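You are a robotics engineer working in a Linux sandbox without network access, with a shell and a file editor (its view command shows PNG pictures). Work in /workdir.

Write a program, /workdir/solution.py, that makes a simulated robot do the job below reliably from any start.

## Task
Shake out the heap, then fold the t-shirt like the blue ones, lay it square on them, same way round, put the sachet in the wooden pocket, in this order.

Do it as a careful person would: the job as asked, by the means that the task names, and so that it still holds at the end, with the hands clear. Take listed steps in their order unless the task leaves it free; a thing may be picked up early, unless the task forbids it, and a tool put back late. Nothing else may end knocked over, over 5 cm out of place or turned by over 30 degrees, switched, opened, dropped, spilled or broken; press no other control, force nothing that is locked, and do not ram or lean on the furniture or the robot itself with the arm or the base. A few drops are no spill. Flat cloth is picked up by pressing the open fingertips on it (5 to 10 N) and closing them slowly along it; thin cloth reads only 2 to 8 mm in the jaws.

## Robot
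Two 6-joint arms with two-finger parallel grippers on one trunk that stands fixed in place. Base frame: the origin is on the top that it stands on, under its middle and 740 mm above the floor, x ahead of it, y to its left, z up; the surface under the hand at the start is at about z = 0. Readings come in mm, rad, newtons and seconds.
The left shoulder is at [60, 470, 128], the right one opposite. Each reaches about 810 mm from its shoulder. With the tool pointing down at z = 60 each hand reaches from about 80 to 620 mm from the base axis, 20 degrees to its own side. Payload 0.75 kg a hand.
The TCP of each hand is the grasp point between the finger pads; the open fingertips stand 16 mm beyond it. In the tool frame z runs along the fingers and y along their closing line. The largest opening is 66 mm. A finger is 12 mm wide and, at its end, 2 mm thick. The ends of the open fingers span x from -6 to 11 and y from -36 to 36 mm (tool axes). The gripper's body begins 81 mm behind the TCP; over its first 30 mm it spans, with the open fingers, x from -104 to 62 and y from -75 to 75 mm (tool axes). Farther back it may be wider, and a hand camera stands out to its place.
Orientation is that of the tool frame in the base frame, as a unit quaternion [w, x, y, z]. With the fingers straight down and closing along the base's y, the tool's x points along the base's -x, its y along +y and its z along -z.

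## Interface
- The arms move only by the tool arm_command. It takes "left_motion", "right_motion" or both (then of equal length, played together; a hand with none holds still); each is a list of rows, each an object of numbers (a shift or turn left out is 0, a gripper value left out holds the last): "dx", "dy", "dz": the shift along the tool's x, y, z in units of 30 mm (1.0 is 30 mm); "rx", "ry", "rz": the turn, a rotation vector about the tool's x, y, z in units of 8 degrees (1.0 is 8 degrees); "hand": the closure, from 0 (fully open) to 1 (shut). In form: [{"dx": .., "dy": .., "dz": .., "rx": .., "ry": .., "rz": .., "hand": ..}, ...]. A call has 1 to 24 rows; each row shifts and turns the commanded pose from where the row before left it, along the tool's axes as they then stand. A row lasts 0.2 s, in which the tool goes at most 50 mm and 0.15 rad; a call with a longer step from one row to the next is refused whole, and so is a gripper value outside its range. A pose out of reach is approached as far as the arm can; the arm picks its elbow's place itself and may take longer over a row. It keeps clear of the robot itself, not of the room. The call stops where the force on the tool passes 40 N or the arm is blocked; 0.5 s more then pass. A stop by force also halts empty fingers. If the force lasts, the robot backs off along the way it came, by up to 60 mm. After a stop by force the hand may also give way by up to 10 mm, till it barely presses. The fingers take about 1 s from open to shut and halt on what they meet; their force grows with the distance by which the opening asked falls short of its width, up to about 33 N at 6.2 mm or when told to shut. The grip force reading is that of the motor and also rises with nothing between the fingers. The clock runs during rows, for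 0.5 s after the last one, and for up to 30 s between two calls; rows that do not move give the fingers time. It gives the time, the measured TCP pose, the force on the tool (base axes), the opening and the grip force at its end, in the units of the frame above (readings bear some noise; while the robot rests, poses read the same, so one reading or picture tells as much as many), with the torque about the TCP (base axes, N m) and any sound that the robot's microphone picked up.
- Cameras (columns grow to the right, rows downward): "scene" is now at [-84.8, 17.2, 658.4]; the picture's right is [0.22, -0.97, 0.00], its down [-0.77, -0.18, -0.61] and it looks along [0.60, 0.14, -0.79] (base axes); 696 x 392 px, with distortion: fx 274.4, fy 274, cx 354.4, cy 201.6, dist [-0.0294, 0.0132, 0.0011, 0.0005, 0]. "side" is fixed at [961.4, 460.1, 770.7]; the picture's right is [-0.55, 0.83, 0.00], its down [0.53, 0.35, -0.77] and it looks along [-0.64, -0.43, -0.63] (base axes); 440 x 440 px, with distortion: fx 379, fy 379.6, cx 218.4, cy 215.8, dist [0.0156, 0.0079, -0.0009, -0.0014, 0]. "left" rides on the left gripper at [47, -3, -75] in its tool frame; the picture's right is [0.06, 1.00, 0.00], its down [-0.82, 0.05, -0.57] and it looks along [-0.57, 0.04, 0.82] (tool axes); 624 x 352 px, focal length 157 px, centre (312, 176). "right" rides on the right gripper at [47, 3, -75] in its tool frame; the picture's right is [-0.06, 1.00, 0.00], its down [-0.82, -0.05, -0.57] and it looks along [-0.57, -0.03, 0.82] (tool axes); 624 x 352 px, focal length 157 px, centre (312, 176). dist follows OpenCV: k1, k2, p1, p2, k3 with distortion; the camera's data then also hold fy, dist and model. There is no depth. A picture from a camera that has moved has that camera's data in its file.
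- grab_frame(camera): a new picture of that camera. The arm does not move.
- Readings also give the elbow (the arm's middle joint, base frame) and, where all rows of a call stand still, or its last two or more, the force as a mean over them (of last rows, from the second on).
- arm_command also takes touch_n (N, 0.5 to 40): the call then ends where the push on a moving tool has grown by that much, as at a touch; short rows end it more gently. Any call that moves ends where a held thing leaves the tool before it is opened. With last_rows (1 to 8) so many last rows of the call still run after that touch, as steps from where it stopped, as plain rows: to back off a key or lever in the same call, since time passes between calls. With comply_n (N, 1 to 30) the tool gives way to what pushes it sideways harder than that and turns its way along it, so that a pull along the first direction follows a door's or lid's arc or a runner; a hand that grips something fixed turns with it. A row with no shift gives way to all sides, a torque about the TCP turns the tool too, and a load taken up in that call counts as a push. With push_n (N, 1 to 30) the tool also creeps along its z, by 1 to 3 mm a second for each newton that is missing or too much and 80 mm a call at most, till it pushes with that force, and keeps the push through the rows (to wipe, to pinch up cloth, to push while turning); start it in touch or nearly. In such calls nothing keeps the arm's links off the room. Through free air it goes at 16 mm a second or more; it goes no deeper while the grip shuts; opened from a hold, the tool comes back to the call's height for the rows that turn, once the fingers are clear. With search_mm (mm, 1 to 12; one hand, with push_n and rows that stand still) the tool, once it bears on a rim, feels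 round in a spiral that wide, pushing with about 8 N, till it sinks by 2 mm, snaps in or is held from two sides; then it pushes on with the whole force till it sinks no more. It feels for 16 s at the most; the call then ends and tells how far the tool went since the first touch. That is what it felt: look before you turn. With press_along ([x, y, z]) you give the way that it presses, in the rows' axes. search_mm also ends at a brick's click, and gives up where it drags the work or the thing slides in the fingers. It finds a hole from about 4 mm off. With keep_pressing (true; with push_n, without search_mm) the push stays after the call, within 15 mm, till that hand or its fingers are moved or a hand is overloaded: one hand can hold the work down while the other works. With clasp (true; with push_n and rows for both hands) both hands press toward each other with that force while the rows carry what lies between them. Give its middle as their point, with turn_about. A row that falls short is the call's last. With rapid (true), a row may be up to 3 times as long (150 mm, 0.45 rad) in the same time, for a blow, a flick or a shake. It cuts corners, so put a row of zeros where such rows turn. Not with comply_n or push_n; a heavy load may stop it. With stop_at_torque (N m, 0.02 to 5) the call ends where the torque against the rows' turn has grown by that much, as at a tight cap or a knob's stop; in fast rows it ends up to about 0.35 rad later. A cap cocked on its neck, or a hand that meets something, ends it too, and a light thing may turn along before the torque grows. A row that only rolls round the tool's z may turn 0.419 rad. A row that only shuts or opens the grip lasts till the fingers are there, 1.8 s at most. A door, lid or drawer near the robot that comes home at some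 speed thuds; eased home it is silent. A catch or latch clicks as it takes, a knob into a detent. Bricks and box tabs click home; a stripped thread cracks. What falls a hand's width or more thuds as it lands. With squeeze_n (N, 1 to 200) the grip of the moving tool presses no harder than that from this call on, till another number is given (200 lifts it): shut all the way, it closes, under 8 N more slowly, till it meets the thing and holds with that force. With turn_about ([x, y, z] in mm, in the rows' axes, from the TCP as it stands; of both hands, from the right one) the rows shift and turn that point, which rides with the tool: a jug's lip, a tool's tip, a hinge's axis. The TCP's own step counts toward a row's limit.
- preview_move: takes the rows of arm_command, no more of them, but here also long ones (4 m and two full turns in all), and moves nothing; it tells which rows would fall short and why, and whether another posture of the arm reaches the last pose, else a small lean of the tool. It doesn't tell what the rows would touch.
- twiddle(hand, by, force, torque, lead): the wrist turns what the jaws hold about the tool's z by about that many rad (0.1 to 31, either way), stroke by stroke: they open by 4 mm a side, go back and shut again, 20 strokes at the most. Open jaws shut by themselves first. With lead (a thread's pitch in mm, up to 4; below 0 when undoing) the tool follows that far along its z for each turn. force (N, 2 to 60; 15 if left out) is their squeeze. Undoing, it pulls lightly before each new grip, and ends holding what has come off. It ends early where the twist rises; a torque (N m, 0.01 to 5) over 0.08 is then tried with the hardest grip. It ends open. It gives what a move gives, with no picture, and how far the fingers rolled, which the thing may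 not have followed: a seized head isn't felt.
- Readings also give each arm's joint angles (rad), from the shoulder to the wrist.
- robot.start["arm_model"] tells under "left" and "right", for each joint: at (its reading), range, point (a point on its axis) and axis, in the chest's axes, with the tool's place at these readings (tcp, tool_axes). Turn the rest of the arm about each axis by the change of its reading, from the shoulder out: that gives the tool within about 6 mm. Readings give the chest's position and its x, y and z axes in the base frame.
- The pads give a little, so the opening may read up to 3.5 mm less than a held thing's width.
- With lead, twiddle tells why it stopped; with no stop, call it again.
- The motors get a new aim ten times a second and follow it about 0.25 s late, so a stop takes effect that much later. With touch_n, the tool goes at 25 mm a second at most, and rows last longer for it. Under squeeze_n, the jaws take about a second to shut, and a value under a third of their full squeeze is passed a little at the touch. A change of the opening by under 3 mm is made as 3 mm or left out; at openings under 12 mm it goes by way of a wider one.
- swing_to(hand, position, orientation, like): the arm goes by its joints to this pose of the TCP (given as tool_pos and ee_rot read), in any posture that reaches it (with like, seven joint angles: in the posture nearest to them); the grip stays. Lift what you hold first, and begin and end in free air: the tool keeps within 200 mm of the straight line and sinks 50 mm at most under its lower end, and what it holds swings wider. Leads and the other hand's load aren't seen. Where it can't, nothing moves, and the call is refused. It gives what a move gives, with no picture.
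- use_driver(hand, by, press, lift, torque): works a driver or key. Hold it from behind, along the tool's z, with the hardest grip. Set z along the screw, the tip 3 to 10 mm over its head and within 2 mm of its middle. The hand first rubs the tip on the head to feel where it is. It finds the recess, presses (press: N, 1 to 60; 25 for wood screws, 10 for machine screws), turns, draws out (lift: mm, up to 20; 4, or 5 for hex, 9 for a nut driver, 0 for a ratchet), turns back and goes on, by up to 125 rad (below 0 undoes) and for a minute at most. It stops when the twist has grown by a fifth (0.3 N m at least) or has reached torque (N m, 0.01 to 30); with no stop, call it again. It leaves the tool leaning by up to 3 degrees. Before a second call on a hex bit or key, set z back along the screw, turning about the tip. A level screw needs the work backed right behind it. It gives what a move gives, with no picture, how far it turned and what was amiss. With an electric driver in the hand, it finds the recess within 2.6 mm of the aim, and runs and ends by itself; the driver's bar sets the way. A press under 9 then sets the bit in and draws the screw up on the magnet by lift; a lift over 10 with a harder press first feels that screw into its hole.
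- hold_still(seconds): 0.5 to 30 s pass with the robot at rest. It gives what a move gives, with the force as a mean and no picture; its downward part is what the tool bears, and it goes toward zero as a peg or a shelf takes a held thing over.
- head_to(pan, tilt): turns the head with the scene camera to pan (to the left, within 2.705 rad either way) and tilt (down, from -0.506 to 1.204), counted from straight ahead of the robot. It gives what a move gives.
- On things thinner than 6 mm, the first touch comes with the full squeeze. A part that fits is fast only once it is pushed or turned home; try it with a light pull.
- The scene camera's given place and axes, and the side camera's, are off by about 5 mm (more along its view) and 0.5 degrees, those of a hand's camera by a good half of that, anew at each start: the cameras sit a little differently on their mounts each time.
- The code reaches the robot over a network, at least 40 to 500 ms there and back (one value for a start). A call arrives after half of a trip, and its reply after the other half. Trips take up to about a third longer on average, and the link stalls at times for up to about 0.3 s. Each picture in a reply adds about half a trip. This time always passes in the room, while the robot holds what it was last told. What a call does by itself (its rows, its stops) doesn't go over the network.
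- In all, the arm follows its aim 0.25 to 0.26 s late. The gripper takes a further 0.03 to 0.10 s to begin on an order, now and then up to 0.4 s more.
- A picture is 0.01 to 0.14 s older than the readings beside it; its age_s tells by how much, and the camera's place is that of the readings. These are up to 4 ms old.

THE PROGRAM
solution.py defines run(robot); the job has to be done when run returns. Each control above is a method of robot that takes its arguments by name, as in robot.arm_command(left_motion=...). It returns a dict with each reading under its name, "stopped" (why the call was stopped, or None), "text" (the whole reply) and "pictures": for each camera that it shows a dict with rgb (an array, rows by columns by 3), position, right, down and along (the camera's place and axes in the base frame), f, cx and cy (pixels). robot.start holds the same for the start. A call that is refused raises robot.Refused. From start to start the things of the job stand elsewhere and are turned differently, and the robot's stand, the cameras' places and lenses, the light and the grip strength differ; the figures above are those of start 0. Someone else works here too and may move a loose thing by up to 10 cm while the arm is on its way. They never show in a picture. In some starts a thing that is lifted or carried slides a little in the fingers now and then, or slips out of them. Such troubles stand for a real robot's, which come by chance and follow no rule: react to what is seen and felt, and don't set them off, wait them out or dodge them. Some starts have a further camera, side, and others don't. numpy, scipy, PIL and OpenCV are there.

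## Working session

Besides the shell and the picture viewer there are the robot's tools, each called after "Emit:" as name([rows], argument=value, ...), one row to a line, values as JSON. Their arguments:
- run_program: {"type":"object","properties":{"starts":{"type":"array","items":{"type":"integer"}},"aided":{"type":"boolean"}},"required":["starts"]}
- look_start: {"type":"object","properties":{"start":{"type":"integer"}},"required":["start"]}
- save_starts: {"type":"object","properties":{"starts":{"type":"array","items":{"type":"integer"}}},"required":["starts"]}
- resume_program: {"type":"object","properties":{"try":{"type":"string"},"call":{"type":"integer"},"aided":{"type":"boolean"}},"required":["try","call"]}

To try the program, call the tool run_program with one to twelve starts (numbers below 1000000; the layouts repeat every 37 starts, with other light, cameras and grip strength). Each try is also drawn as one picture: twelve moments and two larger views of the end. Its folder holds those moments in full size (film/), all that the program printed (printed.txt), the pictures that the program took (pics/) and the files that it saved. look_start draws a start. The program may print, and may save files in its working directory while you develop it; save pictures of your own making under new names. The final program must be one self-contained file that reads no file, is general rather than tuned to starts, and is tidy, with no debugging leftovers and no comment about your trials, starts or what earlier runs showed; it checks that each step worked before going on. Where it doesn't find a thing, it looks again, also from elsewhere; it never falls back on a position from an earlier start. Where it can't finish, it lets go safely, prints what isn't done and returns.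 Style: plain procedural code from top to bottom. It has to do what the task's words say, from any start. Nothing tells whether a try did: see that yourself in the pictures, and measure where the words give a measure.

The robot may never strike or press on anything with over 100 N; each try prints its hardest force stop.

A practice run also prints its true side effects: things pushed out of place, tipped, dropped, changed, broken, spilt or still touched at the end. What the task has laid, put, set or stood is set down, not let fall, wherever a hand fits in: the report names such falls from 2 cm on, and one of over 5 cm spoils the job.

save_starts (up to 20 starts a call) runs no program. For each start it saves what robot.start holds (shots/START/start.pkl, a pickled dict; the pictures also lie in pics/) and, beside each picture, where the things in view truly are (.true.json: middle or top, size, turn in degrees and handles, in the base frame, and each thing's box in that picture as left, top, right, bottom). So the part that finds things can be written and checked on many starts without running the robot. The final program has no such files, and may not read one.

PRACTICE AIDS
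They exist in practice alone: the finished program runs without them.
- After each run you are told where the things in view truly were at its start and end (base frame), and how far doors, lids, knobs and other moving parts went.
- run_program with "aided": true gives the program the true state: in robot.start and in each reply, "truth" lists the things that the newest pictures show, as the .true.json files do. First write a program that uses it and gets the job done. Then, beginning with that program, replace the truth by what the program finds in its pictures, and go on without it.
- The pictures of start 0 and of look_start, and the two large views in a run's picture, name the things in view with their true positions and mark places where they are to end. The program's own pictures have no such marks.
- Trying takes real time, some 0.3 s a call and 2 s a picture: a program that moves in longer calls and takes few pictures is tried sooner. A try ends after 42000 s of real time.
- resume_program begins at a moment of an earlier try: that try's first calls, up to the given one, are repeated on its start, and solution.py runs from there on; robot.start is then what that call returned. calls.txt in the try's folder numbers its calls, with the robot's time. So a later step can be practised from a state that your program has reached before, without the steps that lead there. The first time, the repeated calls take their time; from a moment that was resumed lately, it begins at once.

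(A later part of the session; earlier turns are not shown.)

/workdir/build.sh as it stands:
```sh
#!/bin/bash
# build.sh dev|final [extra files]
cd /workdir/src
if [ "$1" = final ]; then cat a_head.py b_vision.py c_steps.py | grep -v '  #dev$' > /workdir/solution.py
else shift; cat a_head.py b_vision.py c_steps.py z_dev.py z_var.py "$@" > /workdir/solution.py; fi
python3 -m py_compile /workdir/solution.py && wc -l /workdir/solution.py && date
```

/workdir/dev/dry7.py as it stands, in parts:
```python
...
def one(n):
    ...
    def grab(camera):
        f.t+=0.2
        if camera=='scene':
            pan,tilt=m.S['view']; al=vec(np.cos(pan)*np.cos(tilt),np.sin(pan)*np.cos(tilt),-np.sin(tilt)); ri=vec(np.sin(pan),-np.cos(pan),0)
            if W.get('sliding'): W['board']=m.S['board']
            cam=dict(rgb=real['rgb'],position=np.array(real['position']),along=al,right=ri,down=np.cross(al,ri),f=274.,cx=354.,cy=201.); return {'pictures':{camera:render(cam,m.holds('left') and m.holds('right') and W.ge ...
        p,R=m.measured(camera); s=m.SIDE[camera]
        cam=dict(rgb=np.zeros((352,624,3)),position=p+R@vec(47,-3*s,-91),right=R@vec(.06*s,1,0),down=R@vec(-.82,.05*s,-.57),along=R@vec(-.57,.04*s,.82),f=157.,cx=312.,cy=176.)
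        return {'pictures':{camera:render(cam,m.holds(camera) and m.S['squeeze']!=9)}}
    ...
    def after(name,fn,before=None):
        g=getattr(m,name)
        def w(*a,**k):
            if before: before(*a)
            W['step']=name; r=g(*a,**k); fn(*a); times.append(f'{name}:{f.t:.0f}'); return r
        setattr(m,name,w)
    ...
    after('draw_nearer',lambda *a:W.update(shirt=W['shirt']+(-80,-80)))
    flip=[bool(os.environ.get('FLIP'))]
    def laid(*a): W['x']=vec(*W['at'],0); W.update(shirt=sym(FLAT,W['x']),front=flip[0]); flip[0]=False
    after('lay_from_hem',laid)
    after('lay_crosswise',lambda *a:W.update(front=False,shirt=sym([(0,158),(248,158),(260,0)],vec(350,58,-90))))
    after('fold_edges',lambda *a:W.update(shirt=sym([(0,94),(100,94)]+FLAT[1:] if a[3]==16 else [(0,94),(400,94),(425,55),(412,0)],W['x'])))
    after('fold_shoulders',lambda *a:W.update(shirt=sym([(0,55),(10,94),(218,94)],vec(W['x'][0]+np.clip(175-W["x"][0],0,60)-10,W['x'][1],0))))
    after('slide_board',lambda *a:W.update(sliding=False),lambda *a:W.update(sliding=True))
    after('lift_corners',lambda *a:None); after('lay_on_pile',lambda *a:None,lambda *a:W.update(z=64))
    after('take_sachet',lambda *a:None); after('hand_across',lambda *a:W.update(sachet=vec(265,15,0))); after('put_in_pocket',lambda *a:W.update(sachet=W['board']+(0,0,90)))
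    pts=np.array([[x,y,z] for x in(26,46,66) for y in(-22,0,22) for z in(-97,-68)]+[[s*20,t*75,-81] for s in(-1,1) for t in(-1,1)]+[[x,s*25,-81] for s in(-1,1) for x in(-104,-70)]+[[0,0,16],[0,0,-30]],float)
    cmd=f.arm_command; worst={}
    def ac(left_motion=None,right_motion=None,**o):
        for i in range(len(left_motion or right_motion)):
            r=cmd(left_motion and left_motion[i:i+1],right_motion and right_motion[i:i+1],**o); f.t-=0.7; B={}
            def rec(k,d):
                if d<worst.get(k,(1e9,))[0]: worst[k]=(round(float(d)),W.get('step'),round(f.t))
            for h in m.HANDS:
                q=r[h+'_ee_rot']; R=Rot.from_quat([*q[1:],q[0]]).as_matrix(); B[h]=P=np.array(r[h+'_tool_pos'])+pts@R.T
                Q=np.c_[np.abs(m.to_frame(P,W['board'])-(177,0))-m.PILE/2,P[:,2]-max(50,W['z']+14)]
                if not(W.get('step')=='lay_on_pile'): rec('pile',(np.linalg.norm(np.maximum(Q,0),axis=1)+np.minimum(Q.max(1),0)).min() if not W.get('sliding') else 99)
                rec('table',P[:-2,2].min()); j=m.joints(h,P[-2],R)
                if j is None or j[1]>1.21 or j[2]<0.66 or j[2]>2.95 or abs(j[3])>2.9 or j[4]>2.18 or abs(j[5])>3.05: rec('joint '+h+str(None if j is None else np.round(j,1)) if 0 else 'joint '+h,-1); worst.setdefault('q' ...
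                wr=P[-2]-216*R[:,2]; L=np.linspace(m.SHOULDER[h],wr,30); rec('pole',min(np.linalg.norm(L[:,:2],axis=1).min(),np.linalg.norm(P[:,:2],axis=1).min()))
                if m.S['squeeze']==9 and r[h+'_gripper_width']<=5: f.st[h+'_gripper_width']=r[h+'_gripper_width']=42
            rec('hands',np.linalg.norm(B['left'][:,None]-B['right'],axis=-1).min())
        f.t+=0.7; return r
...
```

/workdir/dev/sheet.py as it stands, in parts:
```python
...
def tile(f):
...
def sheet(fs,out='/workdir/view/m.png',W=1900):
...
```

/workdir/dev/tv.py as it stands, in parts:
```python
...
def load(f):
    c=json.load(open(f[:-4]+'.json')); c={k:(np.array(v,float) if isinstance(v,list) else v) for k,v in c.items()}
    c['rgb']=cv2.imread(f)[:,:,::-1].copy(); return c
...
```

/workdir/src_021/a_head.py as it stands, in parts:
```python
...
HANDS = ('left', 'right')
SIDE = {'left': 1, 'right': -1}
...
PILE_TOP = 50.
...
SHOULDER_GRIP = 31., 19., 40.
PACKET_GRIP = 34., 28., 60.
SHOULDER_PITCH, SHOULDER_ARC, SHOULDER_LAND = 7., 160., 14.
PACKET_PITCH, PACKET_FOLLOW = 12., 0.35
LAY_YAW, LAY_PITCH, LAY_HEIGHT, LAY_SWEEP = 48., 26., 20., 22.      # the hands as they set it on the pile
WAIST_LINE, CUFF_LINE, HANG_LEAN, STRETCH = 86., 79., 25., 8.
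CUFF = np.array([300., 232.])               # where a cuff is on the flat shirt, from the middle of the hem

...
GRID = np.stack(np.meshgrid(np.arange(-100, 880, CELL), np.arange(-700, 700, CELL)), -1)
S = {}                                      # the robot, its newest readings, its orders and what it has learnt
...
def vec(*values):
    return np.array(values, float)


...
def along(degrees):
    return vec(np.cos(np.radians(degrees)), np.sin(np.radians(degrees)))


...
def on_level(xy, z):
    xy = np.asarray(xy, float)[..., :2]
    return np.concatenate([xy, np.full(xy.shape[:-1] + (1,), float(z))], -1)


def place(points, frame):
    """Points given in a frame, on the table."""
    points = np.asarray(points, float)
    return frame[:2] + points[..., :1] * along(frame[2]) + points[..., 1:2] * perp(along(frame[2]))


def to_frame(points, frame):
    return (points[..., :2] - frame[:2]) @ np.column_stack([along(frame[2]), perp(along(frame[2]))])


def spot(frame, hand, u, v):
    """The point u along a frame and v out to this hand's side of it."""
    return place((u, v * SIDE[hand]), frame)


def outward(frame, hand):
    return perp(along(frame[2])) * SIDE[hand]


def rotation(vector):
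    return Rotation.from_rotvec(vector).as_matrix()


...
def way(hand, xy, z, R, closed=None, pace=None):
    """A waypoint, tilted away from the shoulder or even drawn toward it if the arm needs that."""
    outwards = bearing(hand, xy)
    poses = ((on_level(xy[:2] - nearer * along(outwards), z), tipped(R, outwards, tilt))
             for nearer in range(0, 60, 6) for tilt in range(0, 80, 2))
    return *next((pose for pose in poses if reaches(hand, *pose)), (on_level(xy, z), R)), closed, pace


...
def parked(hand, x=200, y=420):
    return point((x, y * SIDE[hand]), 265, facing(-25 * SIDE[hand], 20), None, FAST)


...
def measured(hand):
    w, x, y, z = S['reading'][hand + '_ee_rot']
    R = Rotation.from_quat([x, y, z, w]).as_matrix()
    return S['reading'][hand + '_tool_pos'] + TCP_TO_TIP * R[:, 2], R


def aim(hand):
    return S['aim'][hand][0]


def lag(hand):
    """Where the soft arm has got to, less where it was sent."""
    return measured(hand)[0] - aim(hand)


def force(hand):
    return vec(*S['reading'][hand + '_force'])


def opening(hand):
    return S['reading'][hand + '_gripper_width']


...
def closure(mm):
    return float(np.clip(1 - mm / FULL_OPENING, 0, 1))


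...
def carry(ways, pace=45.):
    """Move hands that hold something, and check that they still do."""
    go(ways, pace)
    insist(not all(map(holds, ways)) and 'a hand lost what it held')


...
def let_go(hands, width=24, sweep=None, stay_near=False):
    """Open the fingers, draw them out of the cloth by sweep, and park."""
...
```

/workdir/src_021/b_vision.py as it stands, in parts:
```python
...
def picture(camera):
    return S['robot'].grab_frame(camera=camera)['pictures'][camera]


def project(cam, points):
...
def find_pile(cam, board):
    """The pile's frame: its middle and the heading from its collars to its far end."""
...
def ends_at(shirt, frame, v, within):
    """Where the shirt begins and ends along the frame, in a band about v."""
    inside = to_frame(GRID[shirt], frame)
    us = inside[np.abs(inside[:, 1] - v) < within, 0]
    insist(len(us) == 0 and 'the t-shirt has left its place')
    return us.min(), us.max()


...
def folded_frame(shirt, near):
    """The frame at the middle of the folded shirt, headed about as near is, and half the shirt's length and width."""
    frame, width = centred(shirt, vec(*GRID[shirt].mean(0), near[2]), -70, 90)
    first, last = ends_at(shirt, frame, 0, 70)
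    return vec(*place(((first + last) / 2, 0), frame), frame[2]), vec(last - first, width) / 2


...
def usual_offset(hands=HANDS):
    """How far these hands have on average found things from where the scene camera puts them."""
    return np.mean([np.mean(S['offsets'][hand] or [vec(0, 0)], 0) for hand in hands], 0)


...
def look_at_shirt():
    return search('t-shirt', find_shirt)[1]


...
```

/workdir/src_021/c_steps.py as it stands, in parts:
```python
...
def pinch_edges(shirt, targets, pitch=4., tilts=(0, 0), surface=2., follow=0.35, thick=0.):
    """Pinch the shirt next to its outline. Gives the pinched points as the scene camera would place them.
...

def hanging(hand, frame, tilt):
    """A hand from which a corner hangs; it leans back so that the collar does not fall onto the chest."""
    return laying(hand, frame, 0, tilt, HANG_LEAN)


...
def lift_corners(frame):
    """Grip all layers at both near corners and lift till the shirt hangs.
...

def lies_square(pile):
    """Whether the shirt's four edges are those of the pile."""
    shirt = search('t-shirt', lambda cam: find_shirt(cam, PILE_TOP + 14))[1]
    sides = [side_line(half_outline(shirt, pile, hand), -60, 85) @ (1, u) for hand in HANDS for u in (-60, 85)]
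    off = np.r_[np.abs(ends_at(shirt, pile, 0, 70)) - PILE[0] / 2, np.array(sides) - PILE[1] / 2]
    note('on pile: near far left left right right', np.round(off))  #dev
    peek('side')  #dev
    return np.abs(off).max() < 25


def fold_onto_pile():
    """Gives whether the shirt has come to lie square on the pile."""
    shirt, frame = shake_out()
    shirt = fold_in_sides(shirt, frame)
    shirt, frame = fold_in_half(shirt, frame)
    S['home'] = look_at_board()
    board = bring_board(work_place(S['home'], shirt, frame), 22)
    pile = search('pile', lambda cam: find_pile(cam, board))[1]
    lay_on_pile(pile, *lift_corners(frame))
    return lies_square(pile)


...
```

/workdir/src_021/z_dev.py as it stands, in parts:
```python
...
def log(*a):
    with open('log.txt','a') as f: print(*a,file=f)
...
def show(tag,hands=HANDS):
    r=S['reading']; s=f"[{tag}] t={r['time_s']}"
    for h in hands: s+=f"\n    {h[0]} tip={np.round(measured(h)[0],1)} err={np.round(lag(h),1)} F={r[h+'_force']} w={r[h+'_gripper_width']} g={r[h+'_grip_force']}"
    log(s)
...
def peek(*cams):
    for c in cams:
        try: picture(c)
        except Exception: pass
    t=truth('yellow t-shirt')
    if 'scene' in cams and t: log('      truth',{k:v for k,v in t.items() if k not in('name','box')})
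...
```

View /workdir/view/m.png

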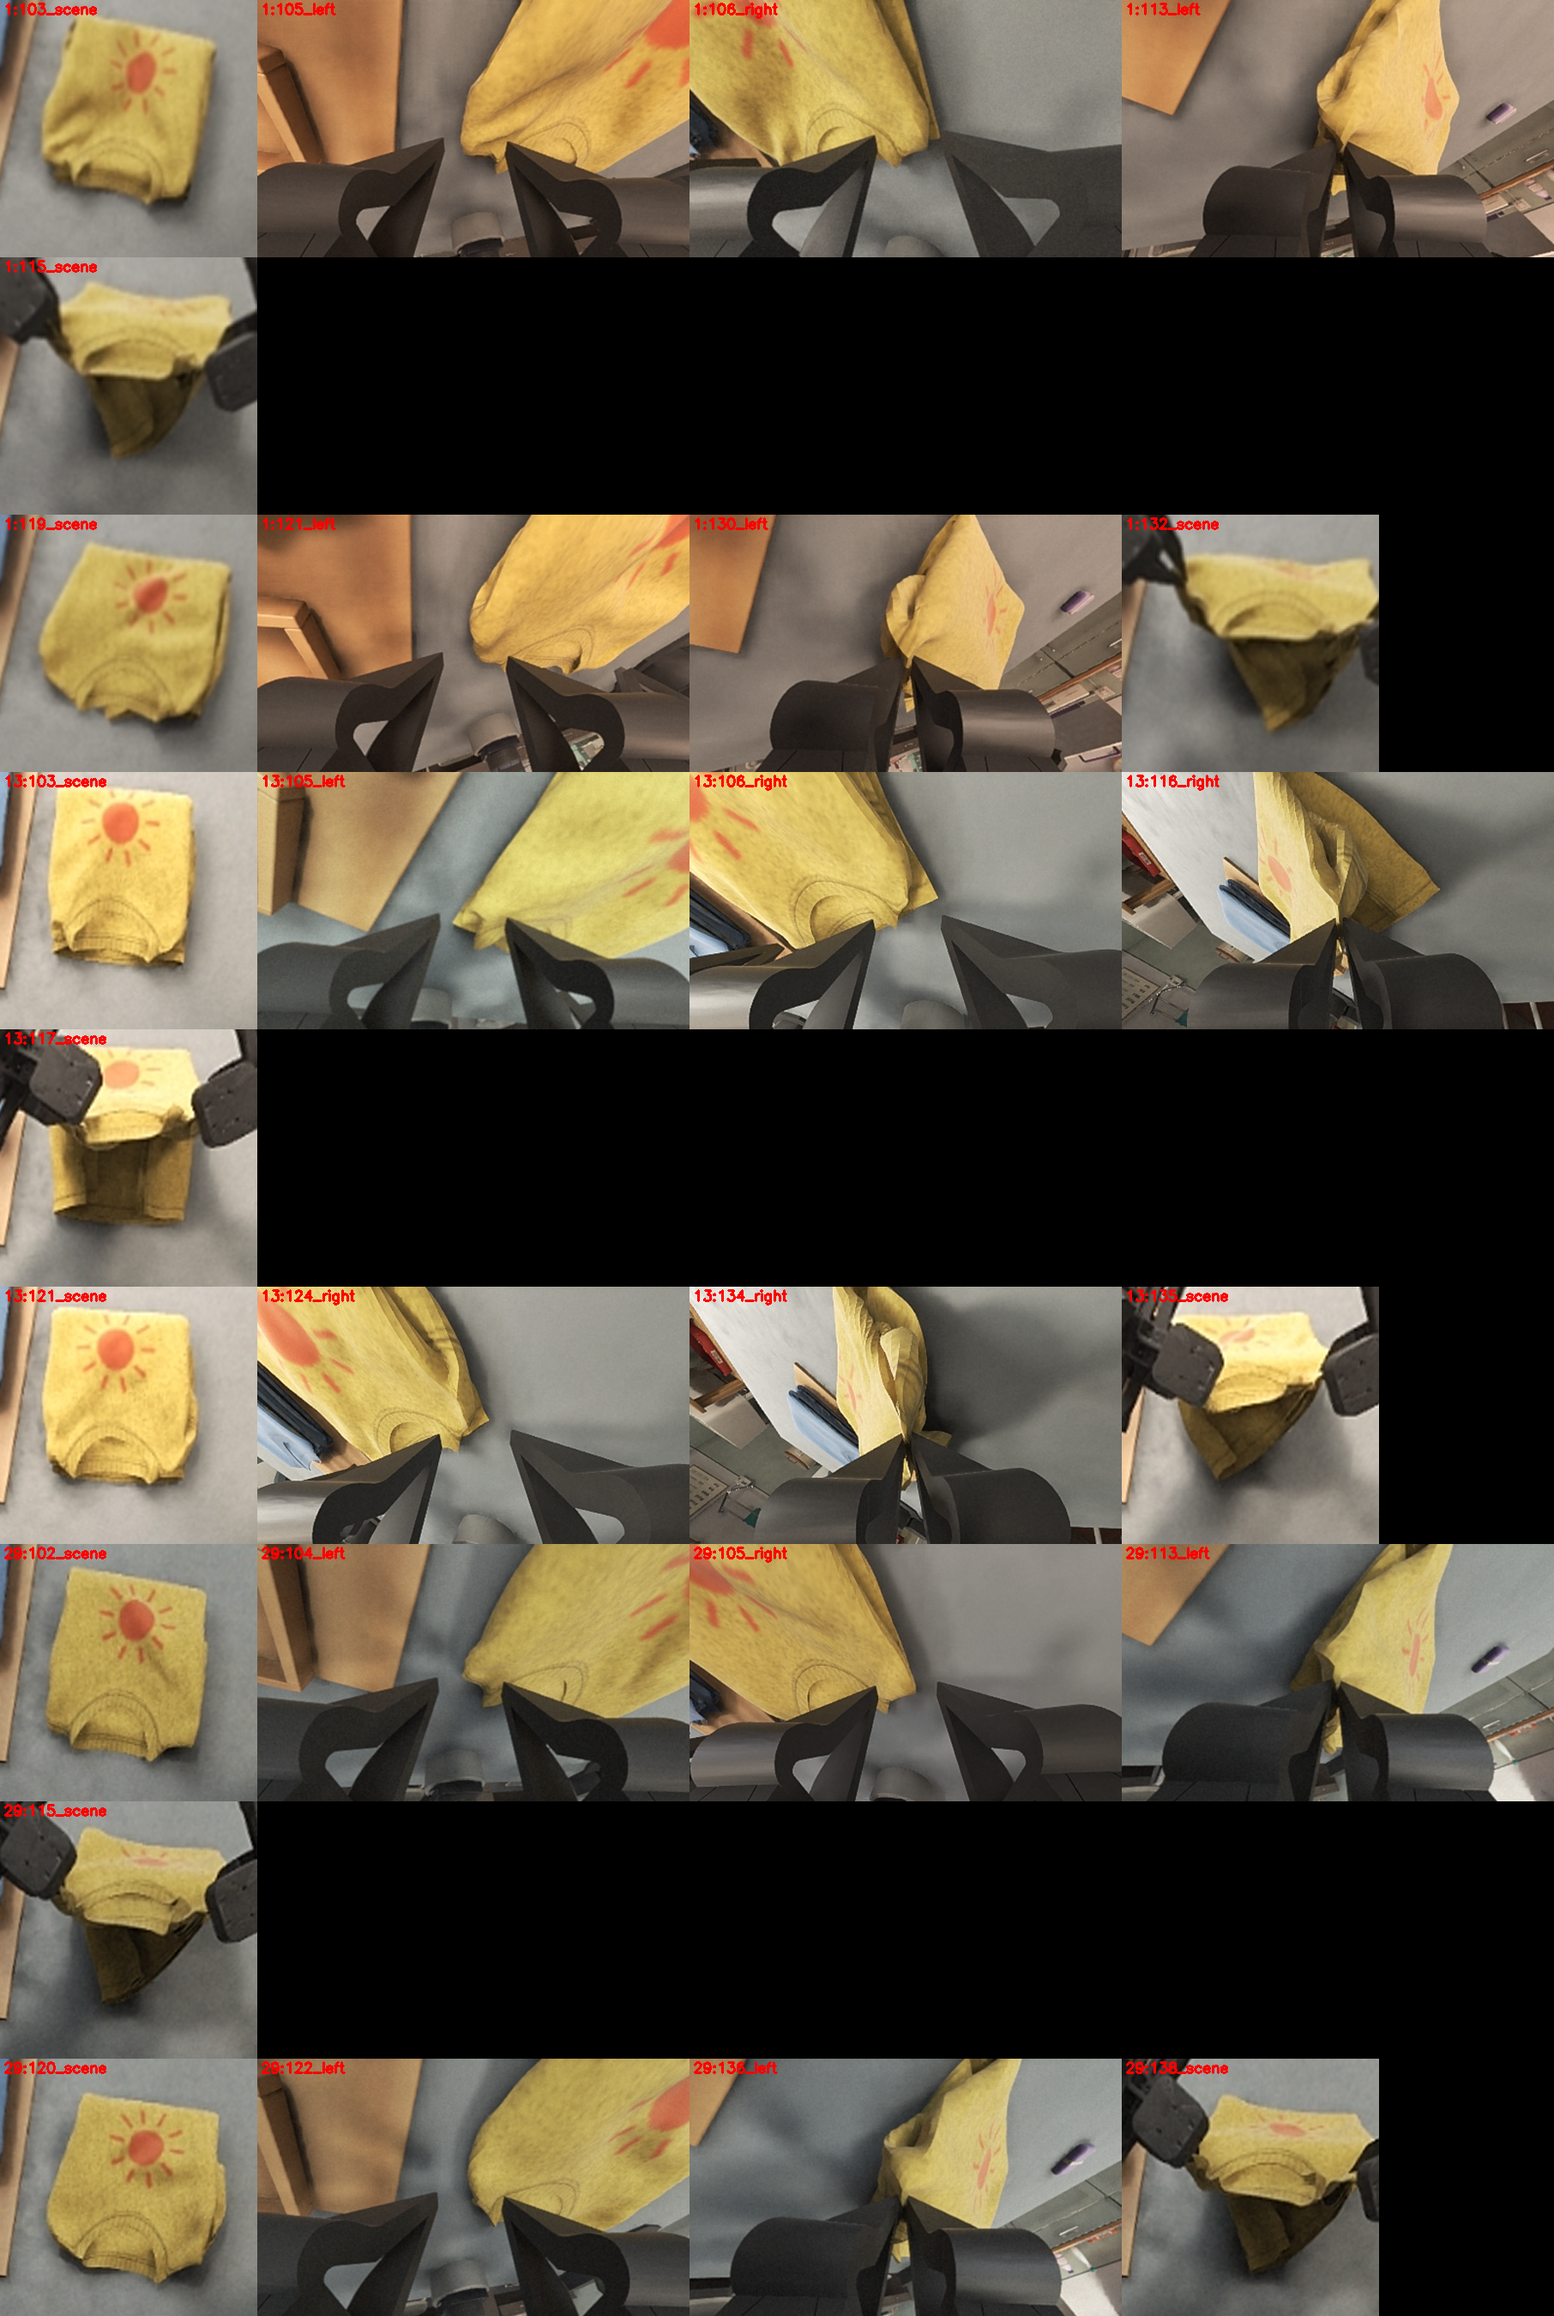

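```bash
cd /workdir && python3 - <<'E'
p='src/c_steps.py'; s=open(p).read()
a=s.index('def hanging('); b=s.index('def lies_square')
s=s[:a]+'''def pinch_fold(frame):
    """Pinch the folded end with both hands. Gives the shirt's frame, half its size, and the grips in that frame."""
    shirt = look_at_shirt()
    frame, half = folded_frame(shirt, frame)
    ahead, targets = along(frame[2]), {}
    for hand in HANDS:
        u = ends_at(shirt, frame, FOLD_SPAN * SIDE[hand], 5)[1] - FOLD_BITE
        targets[hand] = spot(frame, hand, u, FOLD_SPAN), ahead, -outward(frame, hand), [(ahead, FOLD_BITE)]
    pinched = pinch_edges(shirt, targets, FOLD_PITCH, FOLD_TILTS, 6., FOLD_FOLLOW, FOLD_THICK)
    log('   half', np.round(half), 'frame', np.round(frame, 1), 'grips', {h: np.round(to_frame(p, frame)) for h, p in pinched.items()}); peek('side')  #dev
    return frame, half, {hand: to_frame(p, frame) for hand, p in pinched.items()}


def lead_fold(frame, level, grips, *stations):
    """Lead the held fold through stations, making up for what the arms sag.

    A station tells how far ahead of and above their places on a shirt lying at frame the grips are, and the pace.
    """
    ways = {}
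    for hand, (grip, R) in grips.items():
        off, R = np.clip(lag(hand), -12, 12), rotation((0, 0, np.radians(frame[2]))) @ R
        off = off * (0.8, 0.8, 0.8) if aim(hand)[2] > 30 else 0 * off
        ways[hand] = [way(hand, place(grip + (u, 0), frame) - off[:2], level + z - off[2], R, None, pace)
                      for u, z, pace in stations]
    carry(ways)
    log('   lag', {h: np.round(lag(h)) for h in HANDS}, 'w', [opening(h) for h in HANDS], 'T', round((force('right') - force('left'))[1] / 2, 1))  #dev


def lay_on_pile(pile, frame):
    """Lift the folded shirt by its fold, set its collar on the pile's near end and draw it out over the pile."""
    frame, half, pinched = pinch_fold(frame)
    middle = (measured('left')[0] + measured('right')[0])[:2] / 2
    held = vec(*middle, frame[2])
    grips = {hand: (np.mean([*pinched.values()], 0) + to_frame(measured(hand)[0], held),
                    rotation((0, 0, -np.radians(frame[2]))) @ S['aim'][hand][1]) for hand in HANDS}
    frame = vec(*place(-np.mean([*pinched.values()], 0), held), frame[2])
    long = 2 * half[0] - FOLD_BITE
    lead_fold(frame, 0, grips, (-4, 35, 20), (-25, 90, 30), (-65, 145, 35))
    peek('side')  #dev
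    lead_fold(frame, 0, grips, (-110, long, 35), (-125, PILE_TOP + long + 25, 35))
    peek('side', 'scene')  #dev
    goal = pile + on_level(usual_offset(), 0)
    log('   hang pile', np.round(pile, 1), 'goal', np.round(goal, 1))  #dev
    lead_fold(goal, PILE_TOP, grips, (-long - 22, long + 22, 40))
    peek('side', 'scene')  #dev
    lead_fold(goal, PILE_TOP, grips, (-long - 5, long - 12, 20), (45 - long, long - 45, 28), (105 - long, long - 95, 28))
    peek('side')  #dev
    lead_fold(goal, PILE_TOP, grips, (-45, 55, 28), (-12, 30, 20), (0, LAY_HEIGHT, 12))
    show('set'); peek('side', 'scene')  #dev
    let_go(HANDS, 28, {hand: LAY_SWEEP * along(pile[2]) for hand in HANDS})


'''+s[b:]
s=s.replace("lay_on_pile(pile, *lift_corners(frame))","lay_on_pile(pile, frame)")
open(p,'w').write(s)
p='src/a_head.py'; s=open(p).read()
a=s.index('PACKET_GRIP ='); b=s.index('CUFF = np')
s=s[:a]+'''SHOULDER_PITCH, SHOULDER_ARC, SHOULDER_LAND = 7., 160., 14.
FOLD_BITE, FOLD_SPAN, FOLD_PITCH, FOLD_FOLLOW, FOLD_THICK, FOLD_TILTS = 28., 52., 8., 0.35, 2., (20, 38)
LAY_HEIGHT, LAY_SWEEP = 14., 18.
WAIST_LINE, CUFF_LINE = 86., 79.
'''+s[b:]
open(p,'w').write(s)
p='dev/dry7.py'; s=open(p).read()
s=s.replace("after('lift_corners',lambda *a:None); after('lay_on_pile',lambda *a:None,lambda *a:W.update(z=64))","after('pinch_fold',lambda *a:None); after('lead_fold',lambda *a:W.update(z=64) if a[1]>0 else None); after('lay_on_pile',lambda *a:None)")
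s=s.replace("W.get('step') not in('fold_shoulders','lay_on_pile'))","W.get('step') not in('fold_shoulders','lay_on_pile','lead_fold'))").replace("if not(W.get('step')=='lay_on_pile'):","if not(W.get('step')=='lead_fold' and P[-2,1]>60):")
s=s.replace("max(50,W['z']+14)","max(50,W['z']+14 if W.get('step')!='lead_fold' else 0)")
open(p,'w').write(s)
open('src/z_var.py','w').write('CAP=999\nVAR={}\n')
E
./build.sh dev && python3 dev/dry7.py 3 6 9 35 | cut -c1-300; grep -n '' runs/021_start3/calls.txt | sed -n 92,108p | cut -c1-150; grep -E 'match|board|work|pile|strip' runs/021_start3/log.txt | cut -c1-150
```

```text
1485 /workdir/solution.py
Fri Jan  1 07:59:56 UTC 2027
== 3 t=186 ['put_in_pocket:186'] {'pile': (4, 'pinch_fold', 127), 'table': (29, 'pinch_fold', 127), 'pole': (51, 'fold_shoulders', 107), 'hands': (22, 'pinch_fold', 122)}
== 6 t=186 ['put_in_pocket:186'] {'pile': (10, 'pinch_fold', 126), 'table': (29, 'pinch_fold', 126), 'pole': (39, 'fold_shoulders', 107), 'hands': (20, 'pinch_fold', 122)}
== 9 t=189 ['put_in_pocket:189'] {'pile': (5, 'pinch_fold', 128), 'table': (16, 'spread_heap', 9), 'pole': (61, 'fold_shoulders', 107), 'hands': (20, 'pinch_fold', 123)}
== 35 t=187 ['put_in_pocket:187'] {'pile': (5, 'pinch_fold', 128), 'table': (28, 'pinch_fold', 128), 'pole': (62, 'fold_shoulders', 107), 'hands': (22, 'pinch_fold', 123)}
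92:92 148.2 s arm_command
93:93 149.0 s arm_command
94:94 151.0 s arm_command
95:95 151.1 s grab_frame
96:96 153.0 s arm_command
97:97 153.1 s grab_frame
98:98 153.2 s grab_frame
99:99 153.4 s grab_frame
100:100 153.7 s grab_frame
101:101 156.0 s arm_command
102:102 156.1 s grab_frame
103:103 156.4 s grab_frame
104:104 159.1 s arm_command
105:105 159.2 s grab_frame
106:106 159.3 s grab_frame
107:107 161.6 s arm_command
108:108 163.4 s arm_command
   match left [ -2. -14.] miss 0.009
   match right [ -2. -12.] miss 0.004
   match left [  0. -12.] miss 0.011
   match right [  6. -12.] miss 0.022
   match left [  4. -12.] miss 0.02
   match right [ 0. -8.] miss 0.016
== 102.8 strip [125.5 -48.7   2.7] (np.float64(-8.527307472744367), np.float64(427.29208724473204)) [(20, 75, 72), (60, 72, 72), (100, 72, 73), (140, 
   match left [ -2. -14.] miss 0.031
   match right [ -2. -10.] miss 0.043
   work place (np.float64(12.557679142447881), array([190., 220., -10.]))
== 127.5 board [266.8 287.7  12. ] goal [190. 220. -10.]
   board [266.8 287.7  12. ] by hand [274.3 277.2  10.5]
== 140.2 board [188.8 226.   -8.4] goal [190. 220. -10.]
   match left [  0. -12.] miss 0.023
   match right [  2. -10.] miss 0.025
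   hang pile [363.6 198.   -8.4] goal [364.  186.4  -8.4]
   off pile [-2.8 33.5]
   hang pile [363.6 198.   -8.4] goal [361.9 152.9  -8.4]
   off pile [4.6 2.4]
== 182.7 on pile: near far left left right right [11. -2. -4.  1. 67. 12.]
    return_board()
  File "solution.py", line 1530, in return_board
```

```bash
cd /workdir && sed -n 82,91p runs/021_start3/calls.txt; cat > src/x_exp.py <<'E'


# ---- experiment
def _run(robot):
    S.update(robot=robot, reading=robot.start, view=(0,1.0), home=None, squeeze=200, pinched={}, told=dict.fromkeys(HANDS, 200), closed={'left':closure(26),'right':closure(24)},
             offset={'left':vec(-2,-14),'right':vec(-2,-10)}, offsets={'left':[vec(0,-13)],'right':[vec(0.5,-10.5)]}, board=vec(188.8,226,-8.4))
    S['aim'] = {hand: parked(hand)[:2] for hand in HANDS}
    S['table'] = (GRID[...,0]<680)&(np.abs(GRID[...,1])<600)
    globals().update(X)
    pile = find_pile(picture('scene'), S['board'])
    lay_on_pile(pile, vec(125.5,-48.7,2.7))
    lies_square(pile)
X=dict(FOLD_TILTS=(16,38),FOLD_SPAN=56.)
E
./build.sh dev x_exp.py
```

```text
82 137.3 s grab_frame
83 140.2 s arm_command
84 140.3 s grab_frame
85 140.7 s grab_frame
86 141.0 s grab_frame
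87 143.8 s arm_command
88 144.0 s grab_frame
89 144.2 s grab_frame
90 145.6 s arm_command
91 146.8 s arm_command
1498 /workdir/solution.py
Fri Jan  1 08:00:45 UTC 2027
```

Emit:
resume_program(try="021_start3", call=83, aided=true)

```text
start 3: the program ran to its end; ended at 167 s after 27 calls; force stops 0; side effects: linen board was pushed out of place; picture: runs/022_start3/film.png
truly, at the start (base frame, mm): yellow t-shirt middle [445.0, -11.0, 32.0], its own corners (two of the hem, then the upper outer ends) [[524.0, -4.0, 1.0], [452.0, -15.0, 1.0], [393.0, 86.0, 1.0], [503.0, -86.0, 1.0]], the middle of its top edge [361.0, 9.0, 5.0], 20% lying open; sachet middle [458.0, -435.0, 11.0], turned 1.0 degrees; wooden pocket top [272.0, 281.0, 8.0], turned 101.0 degrees; folded blue t-shirt middle [446.0, 313.0, 39.0], turned 102.0 degrees; linen board middle [398.0, 306.0, 13.0], turned 101.0 degrees; folded blue t-shirt middle [442.0, 312.0, 18.0], turned 101.0 degrees
truly, at the end (base frame, mm): yellow t-shirt middle [356.0, 189.0, 63.0], its own corners (two of the hem, then the upper outer ends) [[233.0, 151.0, 52.0], [261.0, 265.0, 57.0], [294.0, 192.0, 62.0], [406.0, 124.0, 59.0]], the middle of its top edge [253.0, 201.0, 57.0], 27% lying open; sachet middle [458.0, -435.0, 11.0], turned 1.0 degrees; wooden pocket top [193.0, 220.0, 8.0], turned 81.0 degrees; linen board middle [320.0, 200.0, 13.0], turned 81.0 degrees; folded blue t-shirt middle [368.0, 190.0, 39.0], turned 82.0 degrees; folded blue t-shirt middle [367.0, 202.0, 18.0], turned 81.0 degrees
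```

```bash
cd /workdir; cut -c1-420 runs/022_start3/log.txt; cat > dev/rs.py <<'E'
"""rs.py runs..: side pictures and pile-frame top views of a resumed transfer"""
import sys,re,glob; sys.path.insert(0,'/workdir/dev'); sys.path.insert(0,'/workdir')
from tv import load
import numpy as np, cv2, os, solution as m, sheet
H=sheet.H=int(os.environ.get('H',375))
def view(c,fr,z,n=150):
    S=2*n/H; uu,vv=np.meshgrid(n-S*np.arange(H),n-S*np.arange(H),indexing='ij')
    im=cv2.remap(c['rgb'],m.project(c,m.on_level(m.place(np.stack([uu,vv],-1),fr),z)),None,cv2.INTER_CUBIC)[:,:,::-1].copy()
    for v in(-94,94): im[::5,int((n+v)/S)]=(255,0,0)
    for u in(-114,114): im[int((n+u)/S),::5]=(255,0,0)
    return im
ims=[]; n=int(os.environ.get('N',5))
for r in sys.argv[1:]:
    L=open(r+'/log.txt').read(); pile=np.array(re.findall(r'hang pile \[([^\]]*)\]',L)[-1].split(),float)
    sd=[f for f in sorted(glob.glob(r+'/pics/*_side.png')) if '000_' not in f][-int(os.environ.get('K',9)):]; sc=sorted(glob.glob(r+'/pics/*_scene.png'))
    ims+=[sheet.tile(f) for f in sd]; os.environ['RAW']='1'; ims+=[sheet.tile(f) for f in sc[-4:-2] if os.environ.get('SC')]; ims+=[view(load(f),pile,64) for f in sc[-2:]]
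    while len(ims)%n: ims.append(ims[0]*0)
cv2.imwrite('/workdir/view/m.png',np.vstack([np.hstack(ims[i:i+n]) for i in range(0,len(ims),n)]))
E
SC=1 N=4 H=450 python3 dev/rs.py runs/022_start3
```

```text
layout 12 None
   match left [-12.  -8.] miss 0.026
   edge left 2.0
   match right [-22. -16.] miss 0.026
   edge right -1.0
   lag {'left': array([ 3.5,  1.8, -3.4]), 'right': array([ 4.2,  1.5, -3.7])} F {'left': np.float64(1.7), 'right': np.float64(-0.4)}
[down] t=146.3
    l tip=[368.4  10.1  11.3] err=[4.2 0.1 4. ] F=[2.6, -2.7, 2.3] w=37.7 g=0.1
    r tip=[ 362.1 -109.1   14.4] err=[5.7 2.9 1.4] F=[1.8, 1.0, 1.7] w=37.4 g=0.1
[down] t=147.3
    l tip=[368.6   8.5   6.8] err=[ 4.3 -1.5 11.1] F=[1.2, -0.8, 3.8] w=37.8 g=0.1
    r tip=[ 362.1 -108.8   11. ] err=[5.7 3.2 6.1] F=[2.3, 0.7, 3.1] w=37.4 g=0.0
[down] t=148.3
    l tip=[369.3   5.8   4.3] err=[ 5.1 -4.3 18.9] F=[1.4, 0.6, 9.7] w=38.1 g=0.7
    r tip=[ 362.4 -107.8    7.6] err=[ 6.1  4.2 10.8] F=[1.2, -0.8, 8.5] w=37.6 g=0.7
[pinch] t=150.3
    l tip=[358.6   2.3   5.8] err=[13.3 -7.2 23.5] F=[9.5, -6.6, 16.7] w=4.8 g=26.8
    r tip=[ 354.2 -106.     7.8] err=[15.2  6.5 15.2] F=[7.7, 2.8, 13.7] w=5.5 g=27.2
   half [113.  91.] frame [279.6 -40.3   1.6] grips {'left': array([84., 56.]), 'right': array([ 84., -56.])}
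   lag {'left': array([  1.,   2., -19.]), 'right': array([ 6.,  2., -9.])} w [4.6, 5.2] T 2.4
   lag {'left': array([-0.,  3.,  2.]), 'right': array([  4.,   2., -15.])} w [4.6, 5.2] T -4.1
      truth {'centre': [221.0, -50.0, 194.0], 'corners': [[158.0, -129.0, 134.0], [232.0, -131.0, 241.0], [241.0, 46.0, 85.0], [182.0, 47.0, 118.0]], 'top_z': 300.0, 'own_corners': [[219.0, -94.0, 72.0], [231.0, -15.0, 89.0], [229.0, -65.0, 142.0], [221.0, -109.0, 251.0]], 'lies_open': 0.1, 'neck': [200.0, -54.0, 92.0]}
   hang pile [363.6 198.2  -8.4] goal [355.2 186.3  -8.4]
   lag {'left': array([ 2., -0., -1.]), 'right': array([ 2., -2., -4.])} w [4.6, 5.1] T -3.6
      truth {'centre': [211.0, 199.0, 189.0], 'corners': [[133.0, 145.0, 145.0], [198.0, 109.0, 85.0], [248.0, 276.0, 64.0], [189.0, 286.0, 108.0]], 'top_z': 299.0, 'own_corners': [[205.0, 144.0, 79.0], [228.0, 238.0, 66.0], [223.0, 184.0, 125.0], [201.0, 151.0, 259.0]], 'lies_open': 0.1, 'neck': [196.0, 172.0, 95.0]}
   lag {'left': array([-5.,  3.,  3.]), 'right': array([-0., -0., -2.])} w [4.6, 5.1] T -4.6
   lag {'left': array([-4., -1.,  5.]), 'right': array([-2., -1., -1.])} w [4.6, 5.1] T -5.9
[set] t=161.9
    l tip=[449.8 223.7  66.5] err=[-3.9 -0.7  4.6] F=[-7.2, 3.0, -0.3] w=4.6 g=27.3
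    r tip=[425.5 120.7  64.4] err=[-1.5 -0.6 -1. ] F=[-7.3, -8.8, 0.2] w=5.1 g=27.2
      truth {'centre': [356.0, 189.0, 63.0], 'corners': [[236.0, 109.0, 46.0], [424.0, 99.0, 59.0], [455.0, 247.0, 64.0], [272.0, 305.0, 48.0]], 'top_z': 89.0, 'own_corners': [[234.0, 151.0, 52.0], [261.0, 265.0, 58.0], [295.0, 192.0, 62.0], [408.0, 124.0, 56.0]], 'lies_open': 0.26, 'neck': [254.0, 200.0, 56.0]}
== 166.8 on pile: near far left left right right [ 19. -18.  19. -20.  15. -14.]
      truth {'centre': [356.0, 189.0, 63.0], 'corners': [[237.0, 110.0, 44.0], [438.0, 104.0, 73.0], [463.0, 242.0, 62.0], [272.0, 306.0, 48.0]], 'top_z': 89.0, 'own_corners': [[233.0, 151.0, 52.0], [261.0, 265.0, 57.0], [294.0, 192.0, 62.0], [406.0, 124.0, 59.0]], 'lies_open': 0.27, 'neck': [253.0, 201.0, 57.0]}
       [{'centre': [458.0, -435.0, 11.0], 'yaw': 1.0, 'tilt': 0}, {'top': [193.0, 220.0, 8.0], 'yaw': 81.0}, {'centre': [368.0, 190.0, 39.0], 'yaw': 82.0, 'tilt': 0}, {'centre': [367.0, 202.0, 18.0], 'yaw': 81.0, 'tilt': 0}]
end 166.8
```

View /workdir/view/m.png

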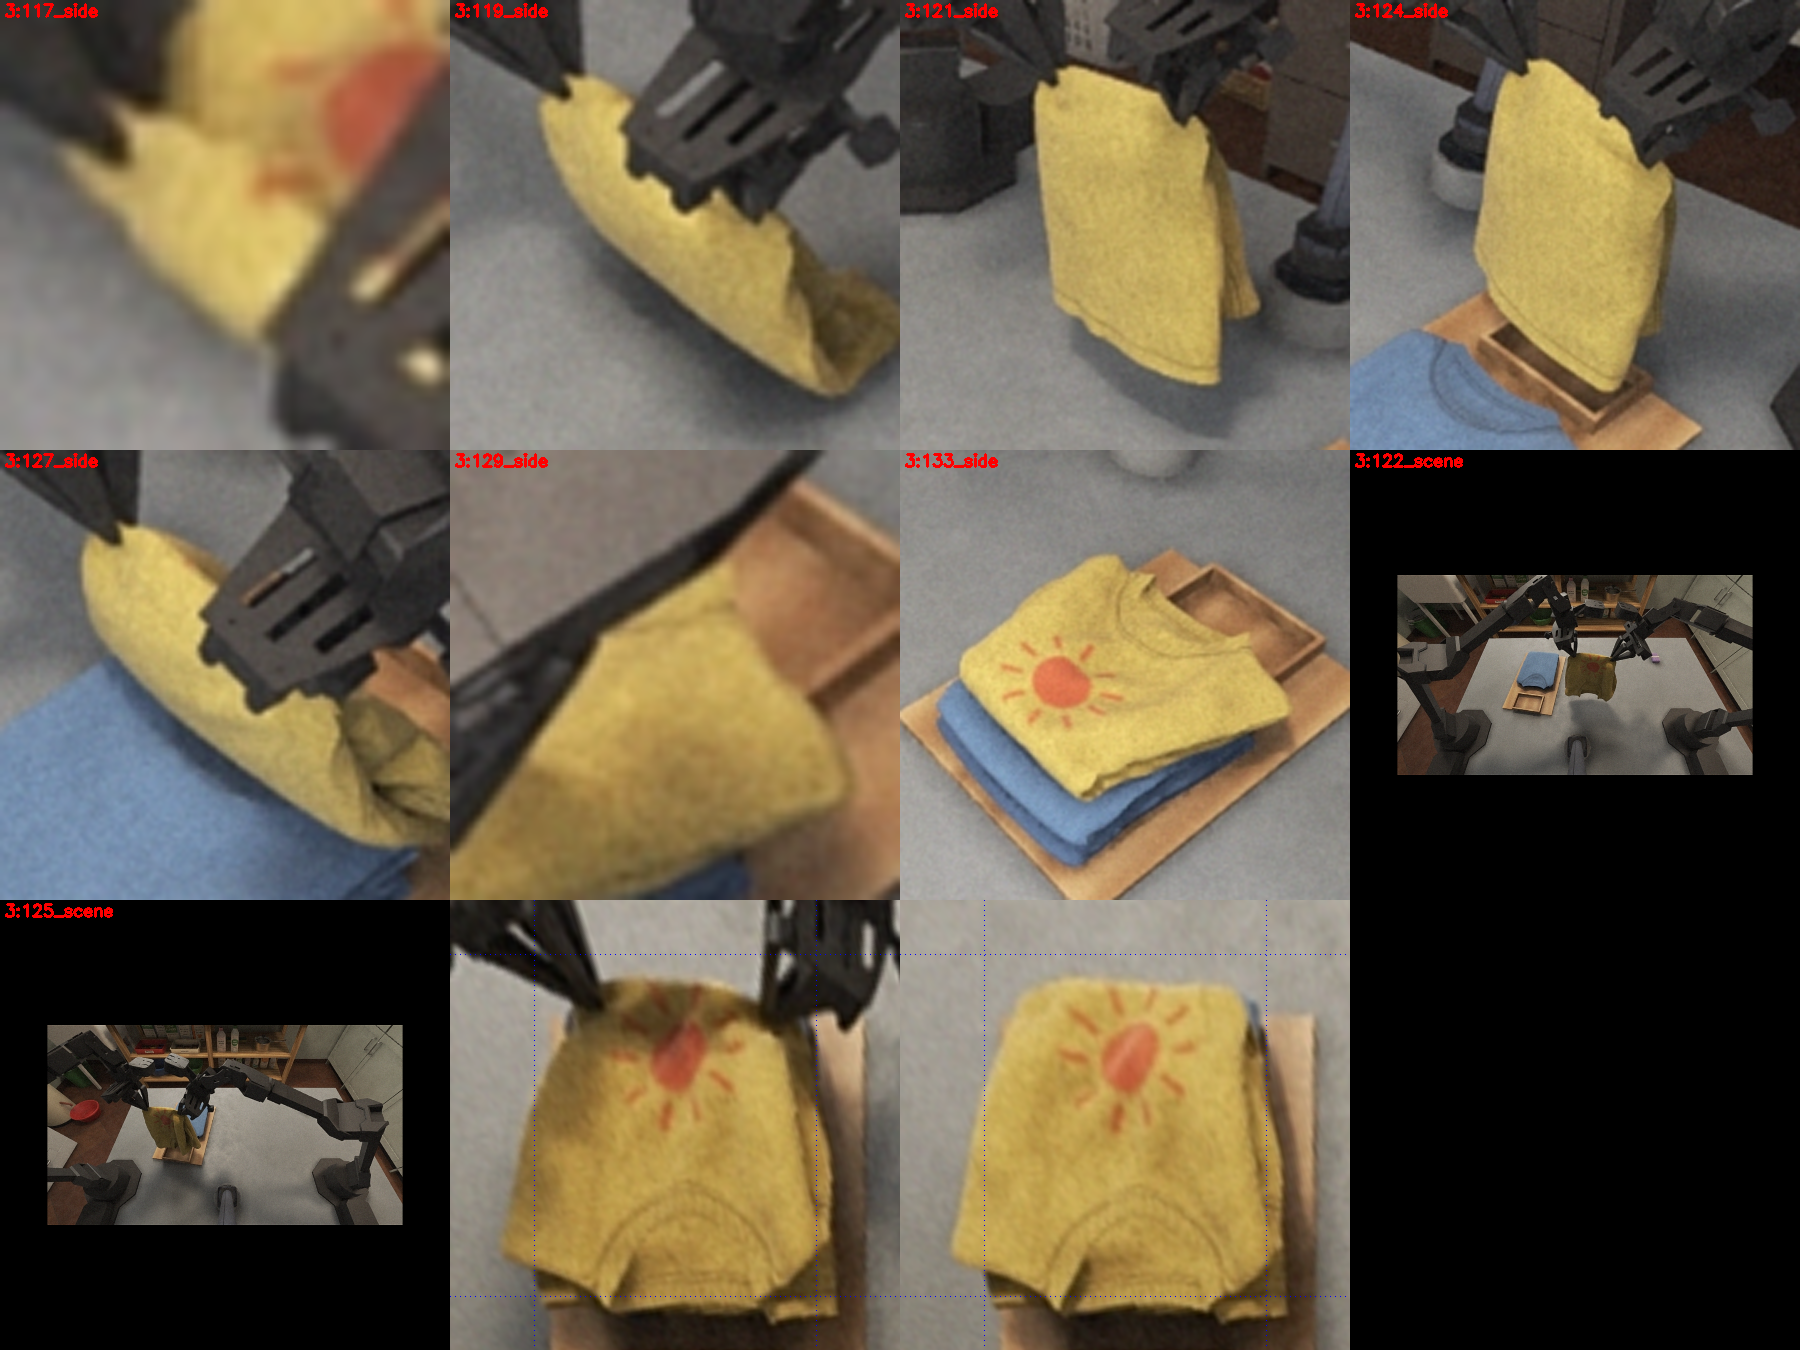

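```bash
cd /workdir && sed -i 's/^X=.*/X=dict(FOLD_TILTS=(18,43),FOLD_SPAN=44.,FOLD_BITE=20.)/' src/x_exp.py && ./build.sh dev x_exp.py; for s in 1 3 4 5 6 9 13 15 17 24 29 31; do python3 - $s <<'E'
import sys,re
L=open(f'/workdir/runs/021_start{sys.argv[1]}/log.txt').read()
l=[x for x in L.splitlines() if ' strip ' in x][0]
t=re.findall(r'\((\d+), (\d+), (\d+)\)',l)
print(sys.argv[1].rjust(2),re.findall(r'strip (\[[^\]]*\])',l)[0],' '.join(f'{a:>3}/{b:<3}' for _,a,b in t), re.findall(r'width (\d+)',L)[-1], re.findall(r'fold (\w+) \[([^\]]*)\]',L)[:4])
E
done
```

```text
1498 /workdir/solution.py
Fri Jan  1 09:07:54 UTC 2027
 1 [136.1 -37.5  -6.6]  87/86   87/88   89/86   88/89   87/89   87/88   88/87   89/87   91/90   87/91  315 [('left', ' 55. 142.'), ('right', ' 55. 142.'), ('left', '270. 195.'), ('right', '268. 198.')]
 3 [125.5 -48.7   2.7]  75/72   72/72   72/73   74/78   76/78   79/80   78/79   81/78   80/80   78/77  316 [('left', ' 55. 143.'), ('right', ' 55. 144.'), ('left', '257. 187.'), ('right', '282. 170.')]
 4 [135.5 -55.1   0.7]  89/87   88/88   86/88   86/86   85/85   85/86   84/84   84/82   83/83   79/81  351 [('left', ' 55. 142.'), ('right', ' 55. 143.'), ('left', '277. 200.'), ('right', '273. 200.')]
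 5 [121.3 -60.6   3.3]  94/79   87/87   85/90   86/89   87/88   88/88   89/85   90/87   89/89   85/90  317 [('left', ' 55. 143.'), ('right', ' 55. 145.'), ('left', '270. 198.'), ('right', '277. 203.')]
 6 [ 83.5 -52.   -2. ]  91/82   88/85   86/87   85/87   86/89   85/86   84/85   83/83   82/80   80/79  315 [('left', ' 55. 141.'), ('right', ' 55. 142.'), ('left', '267. 198.'), ('right', '323. 166.')]
 9 [127.9 -18.7  -3.5]  88/84   89/87   89/89   90/89   88/89   87/90   89/88   89/89   92/89   90/88  325 [('left', ' 55. 147.'), ('right', ' 55. 148.'), ('left', '264. 202.'), ('right', '272. 199.')]
13 [130.3 -42.7   0. ]  69/76   71/75   75/75   77/73   79/73   79/73   79/75   79/79   78/82   76/84  314 [('left', ' 55. 143.'), ('right', ' 55. 141.'), ('left', '257. 158.'), ('right', '255. 190.')]
15 [130.7 -48.8  -0.7]  87/81   83/84   84/86   85/83   85/85   84/85   84/84   85/84   85/85   85/84  313 [('left', ' 55. 140.'), ('right', ' 55. 141.'), ('left', '266. 203.'), ('right', '280. 198.')]
17 [134.9 -43.1  -1.4]  84/80   83/81   81/82   79/83   81/84   83/84   84/82   85/83   84/84   85/82  305 [('left', ' 55. 139.'), ('right', ' 55. 139.'), ('left', '262. 186.'), ('right', '275. 172.')]
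24 [127.9 -66.9   0.4]  93/83   92/88   92/93   92/94   92/92   87/91   87/89   87/85   84/84   83/80  311 [('left', ' 55. 140.'), ('right', ' 55. 140.'), ('left', '275. 195.'), ('right', '315. 165.')]
29 [128.4 -41.1  -3.3]  71/72   73/74   75/77   77/77   80/78   80/80   82/80   85/85   87/89   88/92  313 [('left', ' 55. 141.'), ('right', ' 55. 141.'), ('left', '248. 183.'), ('right', '266. 182.')]
31 [124.  -53.    0.8]  87/95   90/94   96/98   97/96   97/93   98/96   96/93   93/91   89/94   90/90  316 [('left', ' 55. 141.'), ('right', ' 55. 142.'), ('left', '277. 199.'), ('right', '283. 202.')]
```

Emit:
resume_program(try="021_start3", call=83, aided=true)

```text
start 3: the program ran to its end; ended at 181 s after 38 calls; force stops 0; side effects: linen board was pushed out of place; picture: runs/023_start3/film.png
truly, at the start (base frame, mm): yellow t-shirt middle [445.0, -11.0, 32.0], its own corners (two of the hem, then the upper outer ends) [[524.0, -4.0, 1.0], [452.0, -15.0, 1.0], [393.0, 86.0, 1.0], [503.0, -86.0, 1.0]], the middle of its top edge [361.0, 9.0, 5.0], 20% lying open; sachet middle [458.0, -435.0, 11.0], turned 1.0 degrees; wooden pocket top [272.0, 281.0, 8.0], turned 101.0 degrees; folded blue t-shirt middle [446.0, 313.0, 39.0], turned 102.0 degrees; linen board middle [398.0, 306.0, 13.0], turned 101.0 degrees; folded blue t-shirt middle [442.0, 312.0, 18.0], turned 101.0 degrees
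truly, at the end (base frame, mm): yellow t-shirt middle [349.0, 195.0, 62.0], its own corners (two of the hem, then the upper outer ends) [[225.0, 151.0, 46.0], [260.0, 256.0, 58.0], [290.0, 207.0, 61.0], [380.0, 116.0, 60.0]], the middle of its top edge [251.0, 240.0, 55.0], 29% lying open; sachet middle [458.0, -435.0, 11.0], turned 1.0 degrees; wooden pocket top [193.0, 220.0, 8.0], turned 81.0 degrees; linen board middle [320.0, 200.0, 13.0], turned 81.0 degrees; folded blue t-shirt middle [368.0, 190.0, 39.0], turned 82.0 degrees; folded blue t-shirt middle [367.0, 202.0, 18.0], turned 81.0 degrees
```

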